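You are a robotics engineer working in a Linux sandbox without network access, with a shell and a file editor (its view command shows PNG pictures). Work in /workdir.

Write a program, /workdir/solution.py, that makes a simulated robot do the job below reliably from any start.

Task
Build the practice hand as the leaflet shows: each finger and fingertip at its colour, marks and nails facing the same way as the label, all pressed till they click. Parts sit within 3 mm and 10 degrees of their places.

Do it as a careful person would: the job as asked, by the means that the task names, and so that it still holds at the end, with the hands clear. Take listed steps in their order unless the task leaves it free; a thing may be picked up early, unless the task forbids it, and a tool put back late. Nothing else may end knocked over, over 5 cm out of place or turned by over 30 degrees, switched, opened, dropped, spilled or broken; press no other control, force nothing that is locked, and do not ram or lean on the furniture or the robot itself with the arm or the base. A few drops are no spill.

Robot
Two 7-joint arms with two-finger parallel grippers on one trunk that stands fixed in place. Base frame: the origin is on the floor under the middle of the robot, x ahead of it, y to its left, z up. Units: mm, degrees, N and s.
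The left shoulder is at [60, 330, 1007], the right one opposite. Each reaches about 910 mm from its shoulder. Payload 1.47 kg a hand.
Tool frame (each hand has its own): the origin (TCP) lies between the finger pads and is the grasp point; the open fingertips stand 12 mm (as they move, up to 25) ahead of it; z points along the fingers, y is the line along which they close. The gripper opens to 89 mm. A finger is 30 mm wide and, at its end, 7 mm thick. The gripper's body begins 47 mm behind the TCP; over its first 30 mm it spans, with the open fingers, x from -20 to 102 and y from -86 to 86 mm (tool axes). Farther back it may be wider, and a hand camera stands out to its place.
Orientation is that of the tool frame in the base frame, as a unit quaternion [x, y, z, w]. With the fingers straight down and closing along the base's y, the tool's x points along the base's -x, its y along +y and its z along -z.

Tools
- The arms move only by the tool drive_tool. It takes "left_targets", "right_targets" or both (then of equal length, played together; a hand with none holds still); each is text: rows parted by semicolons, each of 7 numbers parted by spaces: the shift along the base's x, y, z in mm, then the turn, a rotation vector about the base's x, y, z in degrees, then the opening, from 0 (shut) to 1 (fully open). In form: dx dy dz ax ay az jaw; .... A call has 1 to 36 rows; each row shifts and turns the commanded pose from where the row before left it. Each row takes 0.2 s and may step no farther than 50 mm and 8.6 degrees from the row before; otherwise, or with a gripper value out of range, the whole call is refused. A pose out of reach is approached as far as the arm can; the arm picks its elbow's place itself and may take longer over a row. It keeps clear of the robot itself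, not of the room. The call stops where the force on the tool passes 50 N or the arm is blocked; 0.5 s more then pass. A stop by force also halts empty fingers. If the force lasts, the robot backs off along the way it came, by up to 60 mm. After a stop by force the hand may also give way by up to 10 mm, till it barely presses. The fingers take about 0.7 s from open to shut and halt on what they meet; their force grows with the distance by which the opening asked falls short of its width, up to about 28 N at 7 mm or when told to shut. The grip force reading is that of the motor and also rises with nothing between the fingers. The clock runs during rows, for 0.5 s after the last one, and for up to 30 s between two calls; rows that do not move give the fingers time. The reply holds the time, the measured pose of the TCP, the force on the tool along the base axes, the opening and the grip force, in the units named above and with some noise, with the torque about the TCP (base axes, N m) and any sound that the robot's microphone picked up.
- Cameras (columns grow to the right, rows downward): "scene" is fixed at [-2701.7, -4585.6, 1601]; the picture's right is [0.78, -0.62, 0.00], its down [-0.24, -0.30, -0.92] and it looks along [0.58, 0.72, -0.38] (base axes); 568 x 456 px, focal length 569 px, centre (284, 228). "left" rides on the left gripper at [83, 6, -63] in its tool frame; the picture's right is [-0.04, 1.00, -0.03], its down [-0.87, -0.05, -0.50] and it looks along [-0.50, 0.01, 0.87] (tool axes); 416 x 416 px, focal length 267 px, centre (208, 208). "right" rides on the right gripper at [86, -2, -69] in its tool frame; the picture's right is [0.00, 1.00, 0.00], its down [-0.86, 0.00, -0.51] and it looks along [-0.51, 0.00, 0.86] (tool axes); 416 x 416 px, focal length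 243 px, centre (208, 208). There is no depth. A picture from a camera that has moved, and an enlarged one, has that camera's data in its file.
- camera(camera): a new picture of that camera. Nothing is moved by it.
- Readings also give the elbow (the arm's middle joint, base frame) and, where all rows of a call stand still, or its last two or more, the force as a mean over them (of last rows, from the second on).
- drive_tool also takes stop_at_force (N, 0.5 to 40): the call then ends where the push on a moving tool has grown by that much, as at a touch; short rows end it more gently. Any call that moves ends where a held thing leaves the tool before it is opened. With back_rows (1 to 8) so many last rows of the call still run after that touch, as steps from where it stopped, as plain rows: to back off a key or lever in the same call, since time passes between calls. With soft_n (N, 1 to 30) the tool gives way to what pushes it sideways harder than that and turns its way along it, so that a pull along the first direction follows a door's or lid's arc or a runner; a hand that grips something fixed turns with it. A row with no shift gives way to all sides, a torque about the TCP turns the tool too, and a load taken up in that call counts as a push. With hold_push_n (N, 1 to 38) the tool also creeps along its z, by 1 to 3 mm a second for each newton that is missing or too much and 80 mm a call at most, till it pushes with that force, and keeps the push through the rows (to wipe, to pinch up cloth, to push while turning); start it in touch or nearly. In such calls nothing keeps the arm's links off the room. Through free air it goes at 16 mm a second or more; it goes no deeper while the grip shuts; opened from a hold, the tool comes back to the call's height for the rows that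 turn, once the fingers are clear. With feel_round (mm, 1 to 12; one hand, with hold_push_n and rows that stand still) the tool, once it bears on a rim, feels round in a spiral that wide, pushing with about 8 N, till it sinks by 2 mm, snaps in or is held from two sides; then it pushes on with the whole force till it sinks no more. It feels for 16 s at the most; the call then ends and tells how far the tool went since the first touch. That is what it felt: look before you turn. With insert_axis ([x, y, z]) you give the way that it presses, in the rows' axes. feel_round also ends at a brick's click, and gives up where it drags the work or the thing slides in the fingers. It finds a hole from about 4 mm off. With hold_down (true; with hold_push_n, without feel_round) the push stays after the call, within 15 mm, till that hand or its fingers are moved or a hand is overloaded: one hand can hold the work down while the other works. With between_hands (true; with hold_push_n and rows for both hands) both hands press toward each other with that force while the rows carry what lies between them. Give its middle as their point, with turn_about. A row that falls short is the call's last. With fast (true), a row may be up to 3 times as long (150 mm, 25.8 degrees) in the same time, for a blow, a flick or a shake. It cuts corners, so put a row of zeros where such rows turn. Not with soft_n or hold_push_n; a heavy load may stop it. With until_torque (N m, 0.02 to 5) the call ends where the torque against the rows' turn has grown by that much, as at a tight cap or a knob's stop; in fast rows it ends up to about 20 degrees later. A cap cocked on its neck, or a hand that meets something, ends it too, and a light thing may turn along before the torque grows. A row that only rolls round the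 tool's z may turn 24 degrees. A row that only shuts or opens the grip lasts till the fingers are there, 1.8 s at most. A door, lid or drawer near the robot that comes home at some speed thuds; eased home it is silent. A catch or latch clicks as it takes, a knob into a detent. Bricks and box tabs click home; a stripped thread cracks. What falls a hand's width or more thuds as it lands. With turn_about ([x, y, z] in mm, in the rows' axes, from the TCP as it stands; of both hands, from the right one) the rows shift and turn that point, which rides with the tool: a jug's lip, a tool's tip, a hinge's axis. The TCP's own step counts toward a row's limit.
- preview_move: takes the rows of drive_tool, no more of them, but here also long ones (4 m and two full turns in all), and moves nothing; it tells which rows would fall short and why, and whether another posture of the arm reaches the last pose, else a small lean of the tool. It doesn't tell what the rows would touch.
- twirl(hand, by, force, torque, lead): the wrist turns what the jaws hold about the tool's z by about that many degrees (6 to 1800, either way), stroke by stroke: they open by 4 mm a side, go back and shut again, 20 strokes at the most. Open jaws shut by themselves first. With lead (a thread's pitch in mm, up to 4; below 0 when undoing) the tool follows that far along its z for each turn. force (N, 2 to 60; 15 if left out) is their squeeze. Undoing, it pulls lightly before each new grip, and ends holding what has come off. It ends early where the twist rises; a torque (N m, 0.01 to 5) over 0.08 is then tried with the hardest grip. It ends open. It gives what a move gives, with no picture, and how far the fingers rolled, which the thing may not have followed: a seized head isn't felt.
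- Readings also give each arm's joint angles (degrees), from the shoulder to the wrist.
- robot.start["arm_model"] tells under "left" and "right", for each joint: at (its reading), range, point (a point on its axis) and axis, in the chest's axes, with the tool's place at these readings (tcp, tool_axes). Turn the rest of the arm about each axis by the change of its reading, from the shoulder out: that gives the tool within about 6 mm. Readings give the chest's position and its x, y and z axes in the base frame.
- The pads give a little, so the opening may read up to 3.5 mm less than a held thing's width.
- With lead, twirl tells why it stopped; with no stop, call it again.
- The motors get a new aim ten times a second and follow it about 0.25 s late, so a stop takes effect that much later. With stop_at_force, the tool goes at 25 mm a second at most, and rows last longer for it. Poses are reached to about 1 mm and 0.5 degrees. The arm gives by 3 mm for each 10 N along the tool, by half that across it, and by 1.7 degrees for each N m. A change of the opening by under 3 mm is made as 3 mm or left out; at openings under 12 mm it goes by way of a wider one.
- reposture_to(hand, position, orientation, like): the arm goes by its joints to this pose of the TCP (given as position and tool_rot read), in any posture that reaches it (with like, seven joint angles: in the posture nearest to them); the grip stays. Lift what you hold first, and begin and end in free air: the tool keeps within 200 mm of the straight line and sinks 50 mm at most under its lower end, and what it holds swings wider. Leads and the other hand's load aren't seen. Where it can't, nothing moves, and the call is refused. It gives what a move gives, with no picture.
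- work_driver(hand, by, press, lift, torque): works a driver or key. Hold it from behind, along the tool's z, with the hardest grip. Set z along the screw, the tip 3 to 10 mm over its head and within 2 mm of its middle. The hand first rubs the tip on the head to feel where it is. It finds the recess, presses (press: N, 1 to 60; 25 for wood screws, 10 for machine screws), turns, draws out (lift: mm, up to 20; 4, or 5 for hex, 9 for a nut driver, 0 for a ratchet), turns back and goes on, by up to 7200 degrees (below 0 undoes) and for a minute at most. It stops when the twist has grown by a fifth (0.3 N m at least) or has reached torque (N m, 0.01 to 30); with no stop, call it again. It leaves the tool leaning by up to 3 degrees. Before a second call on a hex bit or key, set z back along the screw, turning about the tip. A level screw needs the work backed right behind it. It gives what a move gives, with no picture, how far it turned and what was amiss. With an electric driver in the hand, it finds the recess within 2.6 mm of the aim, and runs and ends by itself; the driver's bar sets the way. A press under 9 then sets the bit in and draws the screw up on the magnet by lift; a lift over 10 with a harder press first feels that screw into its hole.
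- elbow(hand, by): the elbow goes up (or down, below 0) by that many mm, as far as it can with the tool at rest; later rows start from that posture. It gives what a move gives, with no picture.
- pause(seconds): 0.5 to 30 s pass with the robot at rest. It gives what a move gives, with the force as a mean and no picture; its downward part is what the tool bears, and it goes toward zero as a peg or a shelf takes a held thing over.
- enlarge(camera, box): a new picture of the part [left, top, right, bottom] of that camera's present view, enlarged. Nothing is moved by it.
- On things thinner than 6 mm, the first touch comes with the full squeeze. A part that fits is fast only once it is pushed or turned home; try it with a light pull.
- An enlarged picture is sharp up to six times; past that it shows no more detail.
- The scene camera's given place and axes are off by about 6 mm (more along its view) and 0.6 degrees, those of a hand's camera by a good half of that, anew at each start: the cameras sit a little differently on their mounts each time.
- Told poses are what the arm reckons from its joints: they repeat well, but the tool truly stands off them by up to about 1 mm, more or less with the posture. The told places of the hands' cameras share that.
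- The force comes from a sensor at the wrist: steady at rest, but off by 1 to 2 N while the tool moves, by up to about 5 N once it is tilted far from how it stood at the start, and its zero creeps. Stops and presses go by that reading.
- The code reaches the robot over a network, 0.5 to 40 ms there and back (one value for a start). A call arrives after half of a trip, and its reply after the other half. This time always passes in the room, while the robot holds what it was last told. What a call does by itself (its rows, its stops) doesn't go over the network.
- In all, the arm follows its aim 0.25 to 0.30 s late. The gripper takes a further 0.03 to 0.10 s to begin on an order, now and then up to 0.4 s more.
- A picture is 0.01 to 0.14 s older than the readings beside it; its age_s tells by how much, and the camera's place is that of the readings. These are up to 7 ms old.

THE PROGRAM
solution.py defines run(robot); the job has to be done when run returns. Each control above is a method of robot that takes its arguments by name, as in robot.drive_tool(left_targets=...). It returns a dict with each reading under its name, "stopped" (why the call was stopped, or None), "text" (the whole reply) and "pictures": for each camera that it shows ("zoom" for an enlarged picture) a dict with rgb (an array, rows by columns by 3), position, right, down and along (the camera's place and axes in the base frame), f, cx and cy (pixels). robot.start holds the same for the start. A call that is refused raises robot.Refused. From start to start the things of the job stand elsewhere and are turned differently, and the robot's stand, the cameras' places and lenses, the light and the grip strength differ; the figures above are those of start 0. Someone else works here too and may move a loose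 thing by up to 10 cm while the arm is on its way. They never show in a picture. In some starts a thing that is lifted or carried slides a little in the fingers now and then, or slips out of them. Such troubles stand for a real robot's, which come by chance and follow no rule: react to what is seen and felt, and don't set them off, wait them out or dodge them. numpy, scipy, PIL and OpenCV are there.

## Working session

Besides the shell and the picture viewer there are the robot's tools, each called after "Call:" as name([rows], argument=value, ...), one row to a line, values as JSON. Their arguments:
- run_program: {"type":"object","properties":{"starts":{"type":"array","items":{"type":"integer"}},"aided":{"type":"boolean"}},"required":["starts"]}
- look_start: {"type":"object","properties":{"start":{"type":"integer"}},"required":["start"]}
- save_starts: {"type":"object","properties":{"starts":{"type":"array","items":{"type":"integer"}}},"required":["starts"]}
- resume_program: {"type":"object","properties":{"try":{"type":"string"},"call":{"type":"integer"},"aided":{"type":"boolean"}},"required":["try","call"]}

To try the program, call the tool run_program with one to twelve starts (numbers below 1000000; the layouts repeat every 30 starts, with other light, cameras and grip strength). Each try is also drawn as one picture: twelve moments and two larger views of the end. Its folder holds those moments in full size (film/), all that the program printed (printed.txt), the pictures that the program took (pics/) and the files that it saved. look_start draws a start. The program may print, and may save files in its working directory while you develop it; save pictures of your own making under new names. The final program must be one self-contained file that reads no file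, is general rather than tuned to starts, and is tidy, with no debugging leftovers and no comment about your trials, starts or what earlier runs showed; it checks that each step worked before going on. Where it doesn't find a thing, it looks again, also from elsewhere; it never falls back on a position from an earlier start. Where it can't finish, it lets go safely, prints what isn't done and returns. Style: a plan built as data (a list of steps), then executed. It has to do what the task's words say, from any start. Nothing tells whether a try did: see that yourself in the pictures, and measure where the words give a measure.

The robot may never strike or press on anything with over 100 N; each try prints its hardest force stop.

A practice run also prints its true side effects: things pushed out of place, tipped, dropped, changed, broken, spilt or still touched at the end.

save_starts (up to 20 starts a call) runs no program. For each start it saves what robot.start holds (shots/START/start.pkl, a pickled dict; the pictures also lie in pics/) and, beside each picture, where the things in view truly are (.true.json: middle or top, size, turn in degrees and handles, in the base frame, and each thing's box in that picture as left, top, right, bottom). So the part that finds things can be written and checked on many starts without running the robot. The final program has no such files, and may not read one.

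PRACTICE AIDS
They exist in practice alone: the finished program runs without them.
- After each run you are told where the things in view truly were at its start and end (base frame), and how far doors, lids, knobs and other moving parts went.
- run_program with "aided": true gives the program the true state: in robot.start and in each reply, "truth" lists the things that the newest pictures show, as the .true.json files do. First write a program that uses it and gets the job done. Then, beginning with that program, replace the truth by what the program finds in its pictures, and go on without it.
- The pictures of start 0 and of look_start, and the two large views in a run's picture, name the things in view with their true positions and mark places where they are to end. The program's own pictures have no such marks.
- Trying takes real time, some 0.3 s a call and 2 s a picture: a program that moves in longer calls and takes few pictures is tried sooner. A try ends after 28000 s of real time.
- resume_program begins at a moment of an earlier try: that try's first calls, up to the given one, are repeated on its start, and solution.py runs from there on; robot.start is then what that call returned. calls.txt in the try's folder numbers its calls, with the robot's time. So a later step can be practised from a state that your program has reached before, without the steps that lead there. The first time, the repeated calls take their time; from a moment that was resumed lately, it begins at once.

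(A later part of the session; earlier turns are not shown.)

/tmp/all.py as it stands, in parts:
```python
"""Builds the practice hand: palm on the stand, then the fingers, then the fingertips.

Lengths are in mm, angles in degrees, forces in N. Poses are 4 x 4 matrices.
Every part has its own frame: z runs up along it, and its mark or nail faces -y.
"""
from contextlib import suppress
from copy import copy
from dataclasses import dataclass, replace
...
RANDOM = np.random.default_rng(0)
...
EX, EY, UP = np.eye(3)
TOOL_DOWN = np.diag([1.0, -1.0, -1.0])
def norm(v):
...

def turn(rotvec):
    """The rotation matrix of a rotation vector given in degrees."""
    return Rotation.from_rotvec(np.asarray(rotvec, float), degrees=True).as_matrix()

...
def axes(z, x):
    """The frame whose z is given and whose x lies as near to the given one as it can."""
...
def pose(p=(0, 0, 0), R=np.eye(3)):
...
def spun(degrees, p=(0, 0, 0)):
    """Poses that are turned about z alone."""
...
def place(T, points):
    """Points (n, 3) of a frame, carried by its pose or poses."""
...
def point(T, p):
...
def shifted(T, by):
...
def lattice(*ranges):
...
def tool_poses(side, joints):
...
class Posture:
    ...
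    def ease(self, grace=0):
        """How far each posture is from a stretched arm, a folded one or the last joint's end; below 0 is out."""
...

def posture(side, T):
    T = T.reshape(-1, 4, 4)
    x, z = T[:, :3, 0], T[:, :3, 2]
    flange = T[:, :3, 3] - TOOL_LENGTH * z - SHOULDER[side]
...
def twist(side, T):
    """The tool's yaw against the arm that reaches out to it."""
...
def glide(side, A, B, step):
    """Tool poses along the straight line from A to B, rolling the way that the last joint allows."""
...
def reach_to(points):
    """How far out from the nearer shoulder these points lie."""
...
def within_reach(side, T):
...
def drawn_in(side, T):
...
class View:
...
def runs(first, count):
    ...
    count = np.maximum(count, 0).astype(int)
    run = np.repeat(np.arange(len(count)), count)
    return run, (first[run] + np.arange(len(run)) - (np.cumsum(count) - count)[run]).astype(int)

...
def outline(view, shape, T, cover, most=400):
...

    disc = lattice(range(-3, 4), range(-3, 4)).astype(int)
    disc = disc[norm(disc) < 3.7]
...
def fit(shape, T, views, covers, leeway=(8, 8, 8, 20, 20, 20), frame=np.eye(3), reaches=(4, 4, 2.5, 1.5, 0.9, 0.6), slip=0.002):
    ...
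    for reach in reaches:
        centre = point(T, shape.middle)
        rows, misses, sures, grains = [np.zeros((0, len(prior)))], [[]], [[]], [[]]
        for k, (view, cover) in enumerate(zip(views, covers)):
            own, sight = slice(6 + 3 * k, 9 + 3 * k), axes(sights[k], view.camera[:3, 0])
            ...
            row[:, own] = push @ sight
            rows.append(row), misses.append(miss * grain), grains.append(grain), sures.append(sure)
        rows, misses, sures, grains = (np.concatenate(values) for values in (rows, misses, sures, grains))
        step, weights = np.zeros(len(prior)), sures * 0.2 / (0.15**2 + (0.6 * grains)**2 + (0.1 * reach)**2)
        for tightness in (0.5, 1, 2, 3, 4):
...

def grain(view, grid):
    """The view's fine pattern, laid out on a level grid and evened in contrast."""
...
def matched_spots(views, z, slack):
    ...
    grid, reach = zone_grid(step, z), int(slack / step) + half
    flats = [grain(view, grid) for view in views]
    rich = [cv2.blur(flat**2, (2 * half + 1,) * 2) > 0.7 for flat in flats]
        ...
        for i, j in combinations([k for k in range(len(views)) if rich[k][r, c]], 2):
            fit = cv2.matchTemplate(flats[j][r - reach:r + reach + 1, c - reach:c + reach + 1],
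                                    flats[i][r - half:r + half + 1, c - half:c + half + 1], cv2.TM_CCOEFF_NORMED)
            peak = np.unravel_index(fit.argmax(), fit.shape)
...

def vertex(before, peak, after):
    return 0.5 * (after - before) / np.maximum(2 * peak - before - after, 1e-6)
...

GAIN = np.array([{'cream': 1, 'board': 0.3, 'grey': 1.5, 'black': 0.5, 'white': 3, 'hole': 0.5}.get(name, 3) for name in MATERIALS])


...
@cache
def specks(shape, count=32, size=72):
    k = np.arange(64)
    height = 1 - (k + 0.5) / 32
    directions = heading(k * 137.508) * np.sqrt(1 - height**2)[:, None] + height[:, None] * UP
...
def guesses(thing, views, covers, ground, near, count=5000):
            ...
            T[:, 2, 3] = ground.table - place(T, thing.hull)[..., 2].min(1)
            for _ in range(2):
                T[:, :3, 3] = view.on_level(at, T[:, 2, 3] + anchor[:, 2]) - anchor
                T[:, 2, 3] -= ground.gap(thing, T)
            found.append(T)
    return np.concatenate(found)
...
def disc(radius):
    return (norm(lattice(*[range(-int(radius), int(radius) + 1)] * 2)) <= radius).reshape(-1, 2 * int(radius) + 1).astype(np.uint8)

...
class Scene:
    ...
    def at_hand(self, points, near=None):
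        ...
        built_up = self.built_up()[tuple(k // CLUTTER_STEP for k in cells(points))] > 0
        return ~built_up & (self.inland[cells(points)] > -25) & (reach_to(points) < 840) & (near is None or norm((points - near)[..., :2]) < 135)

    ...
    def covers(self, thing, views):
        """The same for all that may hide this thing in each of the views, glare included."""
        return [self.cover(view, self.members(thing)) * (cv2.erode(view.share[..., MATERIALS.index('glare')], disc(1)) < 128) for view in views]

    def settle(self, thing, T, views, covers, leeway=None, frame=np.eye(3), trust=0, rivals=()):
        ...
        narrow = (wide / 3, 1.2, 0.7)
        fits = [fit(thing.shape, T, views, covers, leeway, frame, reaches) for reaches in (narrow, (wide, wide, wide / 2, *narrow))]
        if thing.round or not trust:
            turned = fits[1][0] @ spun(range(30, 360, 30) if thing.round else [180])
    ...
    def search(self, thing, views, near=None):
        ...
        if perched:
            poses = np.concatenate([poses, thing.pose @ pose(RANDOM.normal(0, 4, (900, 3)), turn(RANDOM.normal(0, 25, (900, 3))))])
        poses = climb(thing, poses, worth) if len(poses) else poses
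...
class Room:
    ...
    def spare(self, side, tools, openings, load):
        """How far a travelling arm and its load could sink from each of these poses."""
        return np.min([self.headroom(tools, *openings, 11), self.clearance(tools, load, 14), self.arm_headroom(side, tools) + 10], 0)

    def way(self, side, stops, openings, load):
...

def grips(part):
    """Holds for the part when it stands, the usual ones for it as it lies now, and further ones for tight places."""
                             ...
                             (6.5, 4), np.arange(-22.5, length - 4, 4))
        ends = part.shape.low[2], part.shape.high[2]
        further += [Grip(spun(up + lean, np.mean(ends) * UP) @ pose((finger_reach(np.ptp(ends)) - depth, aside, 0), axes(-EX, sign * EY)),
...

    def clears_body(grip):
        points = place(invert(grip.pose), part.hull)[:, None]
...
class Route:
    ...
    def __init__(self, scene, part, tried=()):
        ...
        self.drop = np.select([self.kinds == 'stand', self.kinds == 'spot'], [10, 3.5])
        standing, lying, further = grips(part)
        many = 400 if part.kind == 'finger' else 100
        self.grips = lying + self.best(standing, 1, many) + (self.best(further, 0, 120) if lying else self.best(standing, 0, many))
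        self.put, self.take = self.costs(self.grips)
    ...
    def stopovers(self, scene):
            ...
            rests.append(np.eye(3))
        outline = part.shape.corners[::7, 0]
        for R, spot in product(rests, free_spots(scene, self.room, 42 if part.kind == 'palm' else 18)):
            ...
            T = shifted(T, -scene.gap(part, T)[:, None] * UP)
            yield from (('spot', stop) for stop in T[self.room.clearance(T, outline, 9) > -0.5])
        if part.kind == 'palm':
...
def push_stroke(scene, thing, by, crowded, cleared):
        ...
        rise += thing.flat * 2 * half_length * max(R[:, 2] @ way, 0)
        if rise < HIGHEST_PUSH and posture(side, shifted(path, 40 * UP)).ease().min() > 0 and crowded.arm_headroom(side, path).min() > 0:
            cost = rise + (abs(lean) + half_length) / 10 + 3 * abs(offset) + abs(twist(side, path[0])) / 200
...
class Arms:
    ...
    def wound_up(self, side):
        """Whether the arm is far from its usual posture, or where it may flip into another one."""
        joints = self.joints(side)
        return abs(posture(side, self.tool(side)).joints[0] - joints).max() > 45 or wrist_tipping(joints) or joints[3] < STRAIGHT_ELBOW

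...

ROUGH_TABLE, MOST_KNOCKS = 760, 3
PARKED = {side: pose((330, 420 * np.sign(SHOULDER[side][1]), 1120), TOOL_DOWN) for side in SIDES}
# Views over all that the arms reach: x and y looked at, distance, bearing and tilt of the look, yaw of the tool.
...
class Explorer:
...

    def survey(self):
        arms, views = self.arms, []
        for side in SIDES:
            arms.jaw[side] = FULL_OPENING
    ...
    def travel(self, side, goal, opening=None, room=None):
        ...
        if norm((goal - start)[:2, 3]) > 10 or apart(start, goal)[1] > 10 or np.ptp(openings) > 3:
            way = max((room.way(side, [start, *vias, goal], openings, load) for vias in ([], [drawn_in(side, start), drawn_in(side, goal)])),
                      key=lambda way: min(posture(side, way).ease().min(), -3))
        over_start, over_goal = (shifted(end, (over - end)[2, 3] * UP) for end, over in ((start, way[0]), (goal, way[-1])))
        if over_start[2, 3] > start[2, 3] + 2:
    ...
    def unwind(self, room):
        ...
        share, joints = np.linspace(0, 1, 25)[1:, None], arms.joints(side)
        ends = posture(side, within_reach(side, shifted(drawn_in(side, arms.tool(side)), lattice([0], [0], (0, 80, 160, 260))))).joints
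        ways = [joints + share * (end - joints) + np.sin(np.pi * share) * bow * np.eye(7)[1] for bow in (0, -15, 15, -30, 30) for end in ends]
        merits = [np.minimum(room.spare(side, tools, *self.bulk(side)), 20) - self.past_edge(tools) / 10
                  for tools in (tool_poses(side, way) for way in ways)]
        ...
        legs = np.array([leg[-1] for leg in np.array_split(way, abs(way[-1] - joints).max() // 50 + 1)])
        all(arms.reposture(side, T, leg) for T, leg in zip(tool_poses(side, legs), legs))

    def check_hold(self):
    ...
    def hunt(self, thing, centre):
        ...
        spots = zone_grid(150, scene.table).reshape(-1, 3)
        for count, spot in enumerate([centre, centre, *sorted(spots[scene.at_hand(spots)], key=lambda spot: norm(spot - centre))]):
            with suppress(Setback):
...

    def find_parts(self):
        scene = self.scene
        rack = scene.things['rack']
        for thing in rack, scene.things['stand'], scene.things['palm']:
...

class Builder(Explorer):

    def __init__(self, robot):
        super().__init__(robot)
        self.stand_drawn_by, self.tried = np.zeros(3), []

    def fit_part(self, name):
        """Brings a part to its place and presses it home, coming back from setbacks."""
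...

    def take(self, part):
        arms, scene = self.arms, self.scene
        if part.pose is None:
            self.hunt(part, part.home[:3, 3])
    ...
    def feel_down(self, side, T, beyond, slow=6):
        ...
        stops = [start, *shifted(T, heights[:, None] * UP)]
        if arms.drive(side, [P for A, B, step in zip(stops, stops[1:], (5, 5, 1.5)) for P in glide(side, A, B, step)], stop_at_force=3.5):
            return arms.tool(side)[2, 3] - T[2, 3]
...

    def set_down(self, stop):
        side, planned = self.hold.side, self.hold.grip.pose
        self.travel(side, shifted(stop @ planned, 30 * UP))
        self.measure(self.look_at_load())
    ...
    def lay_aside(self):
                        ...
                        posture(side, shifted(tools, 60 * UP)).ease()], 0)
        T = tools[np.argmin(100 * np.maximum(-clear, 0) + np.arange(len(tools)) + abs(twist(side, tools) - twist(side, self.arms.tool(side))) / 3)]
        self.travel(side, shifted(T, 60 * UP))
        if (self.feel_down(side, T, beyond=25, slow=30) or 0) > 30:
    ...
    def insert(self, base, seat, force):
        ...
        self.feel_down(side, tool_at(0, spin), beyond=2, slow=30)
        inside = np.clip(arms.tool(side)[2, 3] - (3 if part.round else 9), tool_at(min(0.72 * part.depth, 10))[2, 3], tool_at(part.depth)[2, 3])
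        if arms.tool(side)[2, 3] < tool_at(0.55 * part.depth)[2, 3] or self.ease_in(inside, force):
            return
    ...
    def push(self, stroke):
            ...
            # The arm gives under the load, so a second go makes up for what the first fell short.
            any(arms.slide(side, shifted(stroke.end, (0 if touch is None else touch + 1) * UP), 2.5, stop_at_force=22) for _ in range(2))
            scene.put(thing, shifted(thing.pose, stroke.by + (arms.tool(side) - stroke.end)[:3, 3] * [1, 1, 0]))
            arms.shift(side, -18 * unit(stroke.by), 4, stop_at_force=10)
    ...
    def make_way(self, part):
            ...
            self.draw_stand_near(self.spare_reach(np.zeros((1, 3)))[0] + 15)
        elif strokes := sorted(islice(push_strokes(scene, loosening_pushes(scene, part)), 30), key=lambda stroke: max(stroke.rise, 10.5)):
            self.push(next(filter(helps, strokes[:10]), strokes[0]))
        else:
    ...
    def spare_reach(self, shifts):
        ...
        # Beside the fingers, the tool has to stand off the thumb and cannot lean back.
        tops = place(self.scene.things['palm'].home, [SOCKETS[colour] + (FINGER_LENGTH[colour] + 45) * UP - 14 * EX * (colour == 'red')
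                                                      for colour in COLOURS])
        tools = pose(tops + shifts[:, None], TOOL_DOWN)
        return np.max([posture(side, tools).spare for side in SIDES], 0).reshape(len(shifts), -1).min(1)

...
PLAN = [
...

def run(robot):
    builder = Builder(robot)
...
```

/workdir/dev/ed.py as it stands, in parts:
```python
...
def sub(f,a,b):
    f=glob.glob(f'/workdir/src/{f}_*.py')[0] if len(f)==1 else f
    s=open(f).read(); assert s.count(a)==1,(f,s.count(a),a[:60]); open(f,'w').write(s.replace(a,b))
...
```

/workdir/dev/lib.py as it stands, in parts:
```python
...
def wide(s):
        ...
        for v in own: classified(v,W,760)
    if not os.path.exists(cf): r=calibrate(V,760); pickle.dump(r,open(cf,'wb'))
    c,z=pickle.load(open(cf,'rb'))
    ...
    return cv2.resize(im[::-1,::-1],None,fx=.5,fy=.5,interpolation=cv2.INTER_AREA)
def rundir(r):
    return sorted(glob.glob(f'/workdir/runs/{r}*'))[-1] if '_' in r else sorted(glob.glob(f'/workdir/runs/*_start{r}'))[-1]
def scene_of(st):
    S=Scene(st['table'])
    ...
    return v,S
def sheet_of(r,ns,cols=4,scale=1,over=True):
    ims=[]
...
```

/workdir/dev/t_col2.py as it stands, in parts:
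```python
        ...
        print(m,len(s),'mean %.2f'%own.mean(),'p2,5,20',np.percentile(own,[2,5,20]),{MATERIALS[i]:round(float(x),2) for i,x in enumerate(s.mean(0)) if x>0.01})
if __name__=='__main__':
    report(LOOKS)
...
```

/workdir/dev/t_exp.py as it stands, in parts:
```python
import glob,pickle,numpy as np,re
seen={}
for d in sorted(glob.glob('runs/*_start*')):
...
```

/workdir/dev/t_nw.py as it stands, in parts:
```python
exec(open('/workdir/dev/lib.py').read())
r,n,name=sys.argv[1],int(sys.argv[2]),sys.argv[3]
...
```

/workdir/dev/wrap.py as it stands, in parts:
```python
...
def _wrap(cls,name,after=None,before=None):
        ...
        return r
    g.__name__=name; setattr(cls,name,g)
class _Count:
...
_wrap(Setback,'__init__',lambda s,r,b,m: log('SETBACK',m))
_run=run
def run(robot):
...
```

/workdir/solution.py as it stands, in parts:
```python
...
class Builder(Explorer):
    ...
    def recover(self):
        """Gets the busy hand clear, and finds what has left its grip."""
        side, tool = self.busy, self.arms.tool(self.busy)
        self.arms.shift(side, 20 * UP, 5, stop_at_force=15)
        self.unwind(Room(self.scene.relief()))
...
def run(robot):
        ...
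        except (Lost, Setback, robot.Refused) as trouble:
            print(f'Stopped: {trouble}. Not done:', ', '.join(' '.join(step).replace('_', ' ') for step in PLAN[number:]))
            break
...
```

```bash
cd /workdir && export OMP_NUM_THREADS=1 && cat > /tmp/e.py <<'E'
import sys,re; sys.path.insert(0,'/workdir/dev')
from ed import *
def ren(f,a,z,old,new):
    f=glob.glob(f'/workdir/src/{f}_*.py')[0]; s=open(f).read(); assert s.count(a)==1,a
    i=s.index(a); j=s.index(z,i+1) if z else len(s)
    open(f,'w').write(s[:i]+re.sub(r'(?<![\w.])%s\b'%old,new,s[i:j])+s[j:])
sub('a','''def turn(rotvec):
    """The rotation matrix of a rotation vector given in degrees."""
    return Rotation.from_rotvec(np.asarray(rotvec, float)''','''def turn(vector):
    """The rotation matrix of a rotation vector given in degrees."""
    return Rotation.from_rotvec(np.asarray(vector, float)''')
sub('a','''def posture(side, T):
''','''def posture(side, T):
    """How that arm stands to reach each of these tool poses with its elbow up."""
''')
sub('a','''"""Builds the practice hand: palm on the stand, then the fingers, then the fingertips.

''','''"""Builds the practice hand: palm on the stand, then the fingers, then the fingertips.

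The hand cameras find each thing by fitting its shape to the pictures, and map the height of all else on the table.
Each part is then taken home by the cheapest chain of grips, and pressed till it is heard to click.
The steps of the job are listed in PLAN, at the end.

''')
sub('d','''    run = np.repeat(np.arange(len(count)), count)
    return run, (first[run] + np.arange(len(run)) - (np.cumsum(count) - count)[run]).astype(int)''','''    which = np.repeat(np.arange(len(count)), count)
    return which, (first[which] + np.arange(len(which)) - (np.cumsum(count) - count)[which]).astype(int)''')
ren('d','    disc = lattice(range(-3, 4)',None,'disc','offsets'); ren('d','    offsets = lattice(range(-3, 4)',None,'around','nearby')
sub('f','def grain(view, grid):','def laid_flat(view, grid):'); sub('f','[grain(view, grid)','[laid_flat(view, grid)')
ren('f','            fit = cv2.matchTemplate','def vertex','fit','match')
sub('f','''                                    flats[i][r - half''','''                                      flats[i][r - half''')
sub('e','''            rows.append(row), misses.append(miss * grain), grains.append(grain), sures.append(sure)
        rows, misses, sures, grains = (np.concatenate(values) for values in (rows, misses, sures, grains))
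''','''            findings.append((row, miss * grain, sure, grain))
        rows, misses, sures, grains = map(np.concatenate, zip(*findings))
''')
sub('e','''        centre = point(T, shape.middle)
        rows, misses, sures, grains = [np.zeros((0, len(prior)))], [[]], [[]], [[]]
''','''        centre, findings = point(T, shape.middle), [(np.zeros((0, len(prior))), [], [], [])]
''')
sub('j','''        outline = part.shape.corners[::7, 0]''','''        skin = part.shape.corners[::7, 0]'''); sub('j','clearance(T, outline, 9)','clearance(T, skin, 9)')
sub('j','def grips(part):','def grips_for(part):'); sub('j','= grips(part)','= grips_for(part)')
sub('g',"""'hole': 0.5}.get(name, 3) for name""","""'hole': 0.5}.get(name, 3)
                 for name""")
sub('g','''def specks(shape, count=32, size=72):
''','''def specks(shape, count=32, size=72):
    """Samples a shape from small drawings of it."""
''')
sub('h','''    return (norm(lattice(*[range(-int(radius), int(radius) + 1)] * 2)) <= radius).reshape(-1, 2 * int(radius) + 1).astype(np.uint8)''',
'''    steps = np.arange(-int(radius), int(radius) + 1)
    return np.uint8(steps[:, None]**2 + steps**2 <= radius**2)''')
sub('h','''        return ~built_up & (self.inland[cells(points)] > -25) & (reach_to(points) < 840) & (near is None or norm((points - near)[..., :2]) < 135)''',
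'''        close = near is None or norm((points - near)[..., :2]) < 135
        return ~built_up & close & (self.inland[cells(points)] > -25) & (reach_to(points) < 840)''')
sub('h','''disc(1)) < 128) for view in views]''','''disc(1)) < 128)
                for view in views]''')
sub('h','''frame, reaches) for reaches in''','''frame, reaches)
                for reaches in''')
sub('h','''            poses = np.concatenate([poses, thing.pose @ pose(RANDOM.normal(0, 4, (900, 3)), turn(RANDOM.normal(0, 25, (900, 3))))])''',
'''            askew = pose(RANDOM.normal(0, 4, (900, 3)), turn(RANDOM.normal(0, 25, (900, 3))))
            poses = np.concatenate([poses, thing.pose @ askew])''')
sub('i','''load, 14), self.arm_headroom(side, tools) + 10], 0)''','''load, 14),
                       self.arm_headroom(side, tools) + 10], 0)''')
span('j','        ends = part.shape.low[2]','    def clears_body','''        whole = (part.shape.high - part.shape.low)[2]
        for lean, depth, aside, sign in product((0, 20, -20, 35, -35), (6, 3), (0, 9, -9), (1, -1)):
            end_to_end = pose((finger_reach(whole) - depth, aside, part.shape.middle[2]), axes(-EX, sign * EY))
            further.append(Grip(spun(up + lean) @ end_to_end, whole, 4 - depth / 5 + abs(aside) / 10))

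''')
sub('j','''        self.grips = lying + self.best(standing, 1, many) + (self.best(further, 0, 120) if lying else self.best(standing, 0, many))''',
'''        for_start = self.best(further, 0, 120) if lying else self.best(standing, 0, many)
        self.grips = lying + self.best(standing, 1, many) + for_start''')
sub('j','''        if rise < HIGHEST_PUSH and posture(side, shifted(path, 40 * UP)).ease().min() > 0 and crowded.arm_headroom(side, path).min() > 0:''',
'''        if rise < HIGHEST_PUSH and np.min([posture(side, shifted(path, 40 * UP)).ease(), crowded.arm_headroom(side, path)]) > 0:''')
sub('k','''        joints = self.joints(side)
        return abs(posture(side, self.tool(side)).joints[0] - joints).max() > 45 or''','''        joints, usual = self.joints(side), posture(side, self.tool(side)).joints[0]
        return abs(usual - joints).max() > 45 or''')
span('l','            way = max((room.way(side','        over_start, over_goal','''            stops = [start, goal], [start, drawn_in(side, start), drawn_in(side, goal), goal]
            ways = [room.way(side, poses, openings, load) for poses in stops]
            way = max(ways, key=lambda way: min(posture(side, way).ease().min(), -3))
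''')
span('l','        ends = posture(side, within_reach','        merits =','''        raised = shifted(drawn_in(side, arms.tool(side)), lattice([0], [0], (0, 80, 160, 260)))
        ways = [joints + share * (end - joints) + np.sin(np.pi * share) * bow * np.eye(7)[1]
                for bow, end in product((0, -15, 15, -30, 30), posture(side, within_reach(side, raised)).joints)]
''')
sub('l','''        all(arms.reposture(side, T, leg) for T, leg in zip(tool_poses(side, legs), legs))
''','''        for T, leg in zip(tool_poses(side, legs), legs):
            if not arms.reposture(side, T, leg):
                break
''')
sub('l','''        for count, spot in enumerate([centre, centre, *sorted(spots[scene.at_hand(spots)], key=lambda spot: norm(spot - centre))]):''',
'''        spots = sorted(spots[scene.at_hand(spots)], key=lambda spot: norm(spot - centre))
        for count, spot in enumerate([centre, centre, *spots]):''')
sub('l','''ROUGH_TABLE, MOST_KNOCKS = 760, 3
''','''MOST_KNOCKS = 3
# The usual height of a table, to aim the first looks at. They measure the true one.
ROUGH_TABLE = 760
''')
sub('l','''    def survey(self):
''','''    def survey(self):
        """Looks over the table with both cameras, corrects their seats, and maps what is there."""
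''')
sub('l','''    def find_parts(self):
''','''    def find_parts(self):
        """Finds the big things that the survey missed, and then the small parts from close by."""
''')
sub('m','''        if arms.drive(side, [P for A, B, step in zip(stops, stops[1:], (5, 5, 1.5)) for P in glide(side, A, B, step)], stop_at_force=3.5):''',
'''        way = [P for A, B, step in zip(stops, stops[1:], (5, 5, 1.5)) for P in glide(side, A, B, step)]
        if arms.drive(side, way, stop_at_force=3.5):''')
span('m','        T = tools[np.argmin(100','        self.travel(side, shifted(T, 60','''        roll = abs(twist(side, tools) - twist(side, self.arms.tool(side)))
        T = tools[np.argmin(100 * np.maximum(-clear, 0) + np.arange(len(tools)) + roll / 3)]
''')
sub('m','''9), tool_at(min(0.72''','''9),
                         tool_at(min(0.72''')
span('m','            any(arms.slide(side, shifted(stroke.end','            scene.put(thing','''            for _ in range(2):
                if arms.slide(side, shifted(stroke.end, (0 if touch is None else touch + 1) * UP), 2.5, stop_at_force=22):
                    break
''')
span('m','        elif strokes := sorted(islice','            self.push(next','''        elif strokes := list(islice(push_strokes(scene, loosening_pushes(scene, part)), 30)):
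            strokes.sort(key=lambda stroke: max(stroke.rise, 10.5))
''')
span('m','        tops = place(self.scene','        return np.max([posture','''        tops = [SOCKETS[colour] + (FINGER_LENGTH[colour] + 45) * UP - 14 * EX * (colour == 'red') for colour in COLOURS]
        tools = pose(place(self.scene.things['palm'].home, tops) + shifts[:, None], TOOL_DOWN)
''')
sub('m','''class Builder(Explorer):

''','''class Builder(Explorer):
    """Carries out the steps of the job."""

''')
sub('m','''    def take(self, part):
''','''    def take(self, part):
        """Grips the part and lifts it. One that sits at its place already is pressed, and if that is silent, tried with a pull."""
''')
sub('m','''    def set_down(self, stop):
''','''    def set_down(self, stop):
        """Lays the held part down at that pose."""
''')
sub('m','''    def fit_part(self, name):''','''    def carry_out(self, step, *arguments):
        """Does a step of the plan, anew after each setback."""
        for _ in range(3):
            try:
                return getattr(self, step)(*arguments)
            except Setback as setback:
                print(f'{in_words([step])}: {setback}')
                self.recover()
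        raise Lost('there were too many setbacks')

    def fit_part(self, name):''')
span('m','def run(robot):',None,'''def in_words(step):
    return ' '.join(step).replace('_', ' ')


def run(robot):
    builder = Builder(robot)
    for number, step in enumerate(PLAN):
        try:
            builder.carry_out(*step)
        except Exception as trouble:
            print(f'Stopped: {trouble!r}. Not done:', ', '.join(map(in_words, PLAN[number:])))
            break
    else:
        print('All parts have clicked home.')
    builder.withdraw()
''')
E
python3 /tmp/e.py; cat src/*.py > /tmp/all.py; python3 dev/lint.py /tmp/all.py; grep -n "fitted = True\|fitted = clicked" src/*.py; grep -l "STOP 14" runs/0{3[5-9],40}_*/log.txt | wc -l;  grep -B12 -A3 "STOP 14" runs/0{3[7-9],40}_*/log.txt | grep "STOP 14\|DONE\|snap" | cut -c1-110
```

```text
unused def run
2206 lines 113136 bytes {120: 38, 130: 1, 135: 0, 140: 0}
no doc: ['run', '__init__']
src/m_build.py:72:            part.fitted = True
src/m_build.py:154:        part.fitted = clicked
1
runs/040_start137/log.txt:  937 c414    STOP 14 stopped in row 6 (left hand): the held thing left the tool; th
```

```bash
cd /workdir && export OMP_NUM_THREADS=1 && cat > /tmp/e.py <<'E'
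import sys,re; sys.path.insert(0,'/workdir/dev')
from ed import *
sub('m','{trouble!r}','{trouble}')
sub('m',"print('All parts have clicked home.')","print('All steps are done.')")
sub('m','''        side, tool = self.busy, self.arms.tool(self.busy)
''','''        if not self.busy:
            return
        side, tool = self.busy, self.arms.tool(self.busy)
''')
sub('m','''def run(robot):
''','''def run(robot):
    """Works through the plan. Whatever ends it, the hands let go and get clear."""
''')
sub('/workdir/dev/wrap.py','_run=run','''_co=Builder.carry_out
def _co2(s,*a):
    try: return _co(s,*a)
    except Lost: raise
    except Exception: print(traceback.format_exc()[-900:]); raise
Builder.carry_out=_co2
_run=run''')
E
python3 /tmp/e.py; cat > /tmp/a.py <<'E'
import glob,pickle,numpy as np
def ns(d):
    g={'__name__':'__main__'}; exec(''.join(open(f).read() for f in sorted(glob.glob(d+'/*.py'))),g); 
    s=open('/workdir/dev/lib.py').read(); exec('import glob,pickle\n'+s[s.index('def rundir'):s.index('def sheet_of')],g); return g
out=[]
for d in '/tmp/src_040','/workdir/src':
    g=ns(d); o=[]
    for r in 1,1.5,2.5,7,3.3: o.append(g['disc'](r).sum())
    for p in 'palm','red_finger','teal_tip','pink_finger':
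        S=g['scene_of'](pickle.load(open(f'runs/039_start128/s_{p}.pkl','rb'))); R=g['Route'](S,S.things[p.replace('_',' ')])
        o+=[(R.take[0]+R.onward).min(),sum(x.pose.sum() for x in R.grips)]
    v,S=g['getv']('039_start128',70); g['RANDOM']=np.random.default_rng(0)
    t=S.things['teal tip']; T,q=S.settle(t,t.pose,[v],S.covers(t,[v])); o+=[q,T.sum()]
    V=[g['getv']('039_start128',n)[0] for n in range(1,9)]
    for v in V: v.camera=v.told
    o.append(g['calibrate'](V,760)[1])
    k=next(g['push_strokes'](S,g['loosening_pushes'](S,t))); o+=[k.rise,k.start.sum()]
    print(np.round(o,3).tolist())
E
python3 /tmp/a.py; cat src/*.py > solution.py; python3 -c "import solution"; sed -n '/^def in_words/,$p' solution.py
```

```text
[5.0, 9.0, 21.0, 149.0, 37.0, 10.825, 3627.248, 17.859, 10024.263, 24.675, 4339.039, 16.5, 29135.625, 0.822, 1276.589, 751.816, 6.448, 1218.744]
[5.0, 9.0, 21.0, 149.0, 37.0, 10.825, 3627.248, 17.859, 10024.263, 24.675, 4339.039, 16.5, 29135.625, 0.822, 1276.589, 751.816, 6.448, 1218.744]
def in_words(step):
    return ' '.join(step).replace('_', ' ')


def run(robot):
    """Works through the plan. Whatever ends it, the hands let go and get clear."""
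    builder = Builder(robot)
    for number, step in enumerate(PLAN):
        try:
            builder.carry_out(*step)
        except Exception as trouble:
            print(f'Stopped: {trouble}. Not done:', ', '.join(map(in_words, PLAN[number:])))
            break
    else:
        print('All steps are done.')
    builder.withdraw()
```

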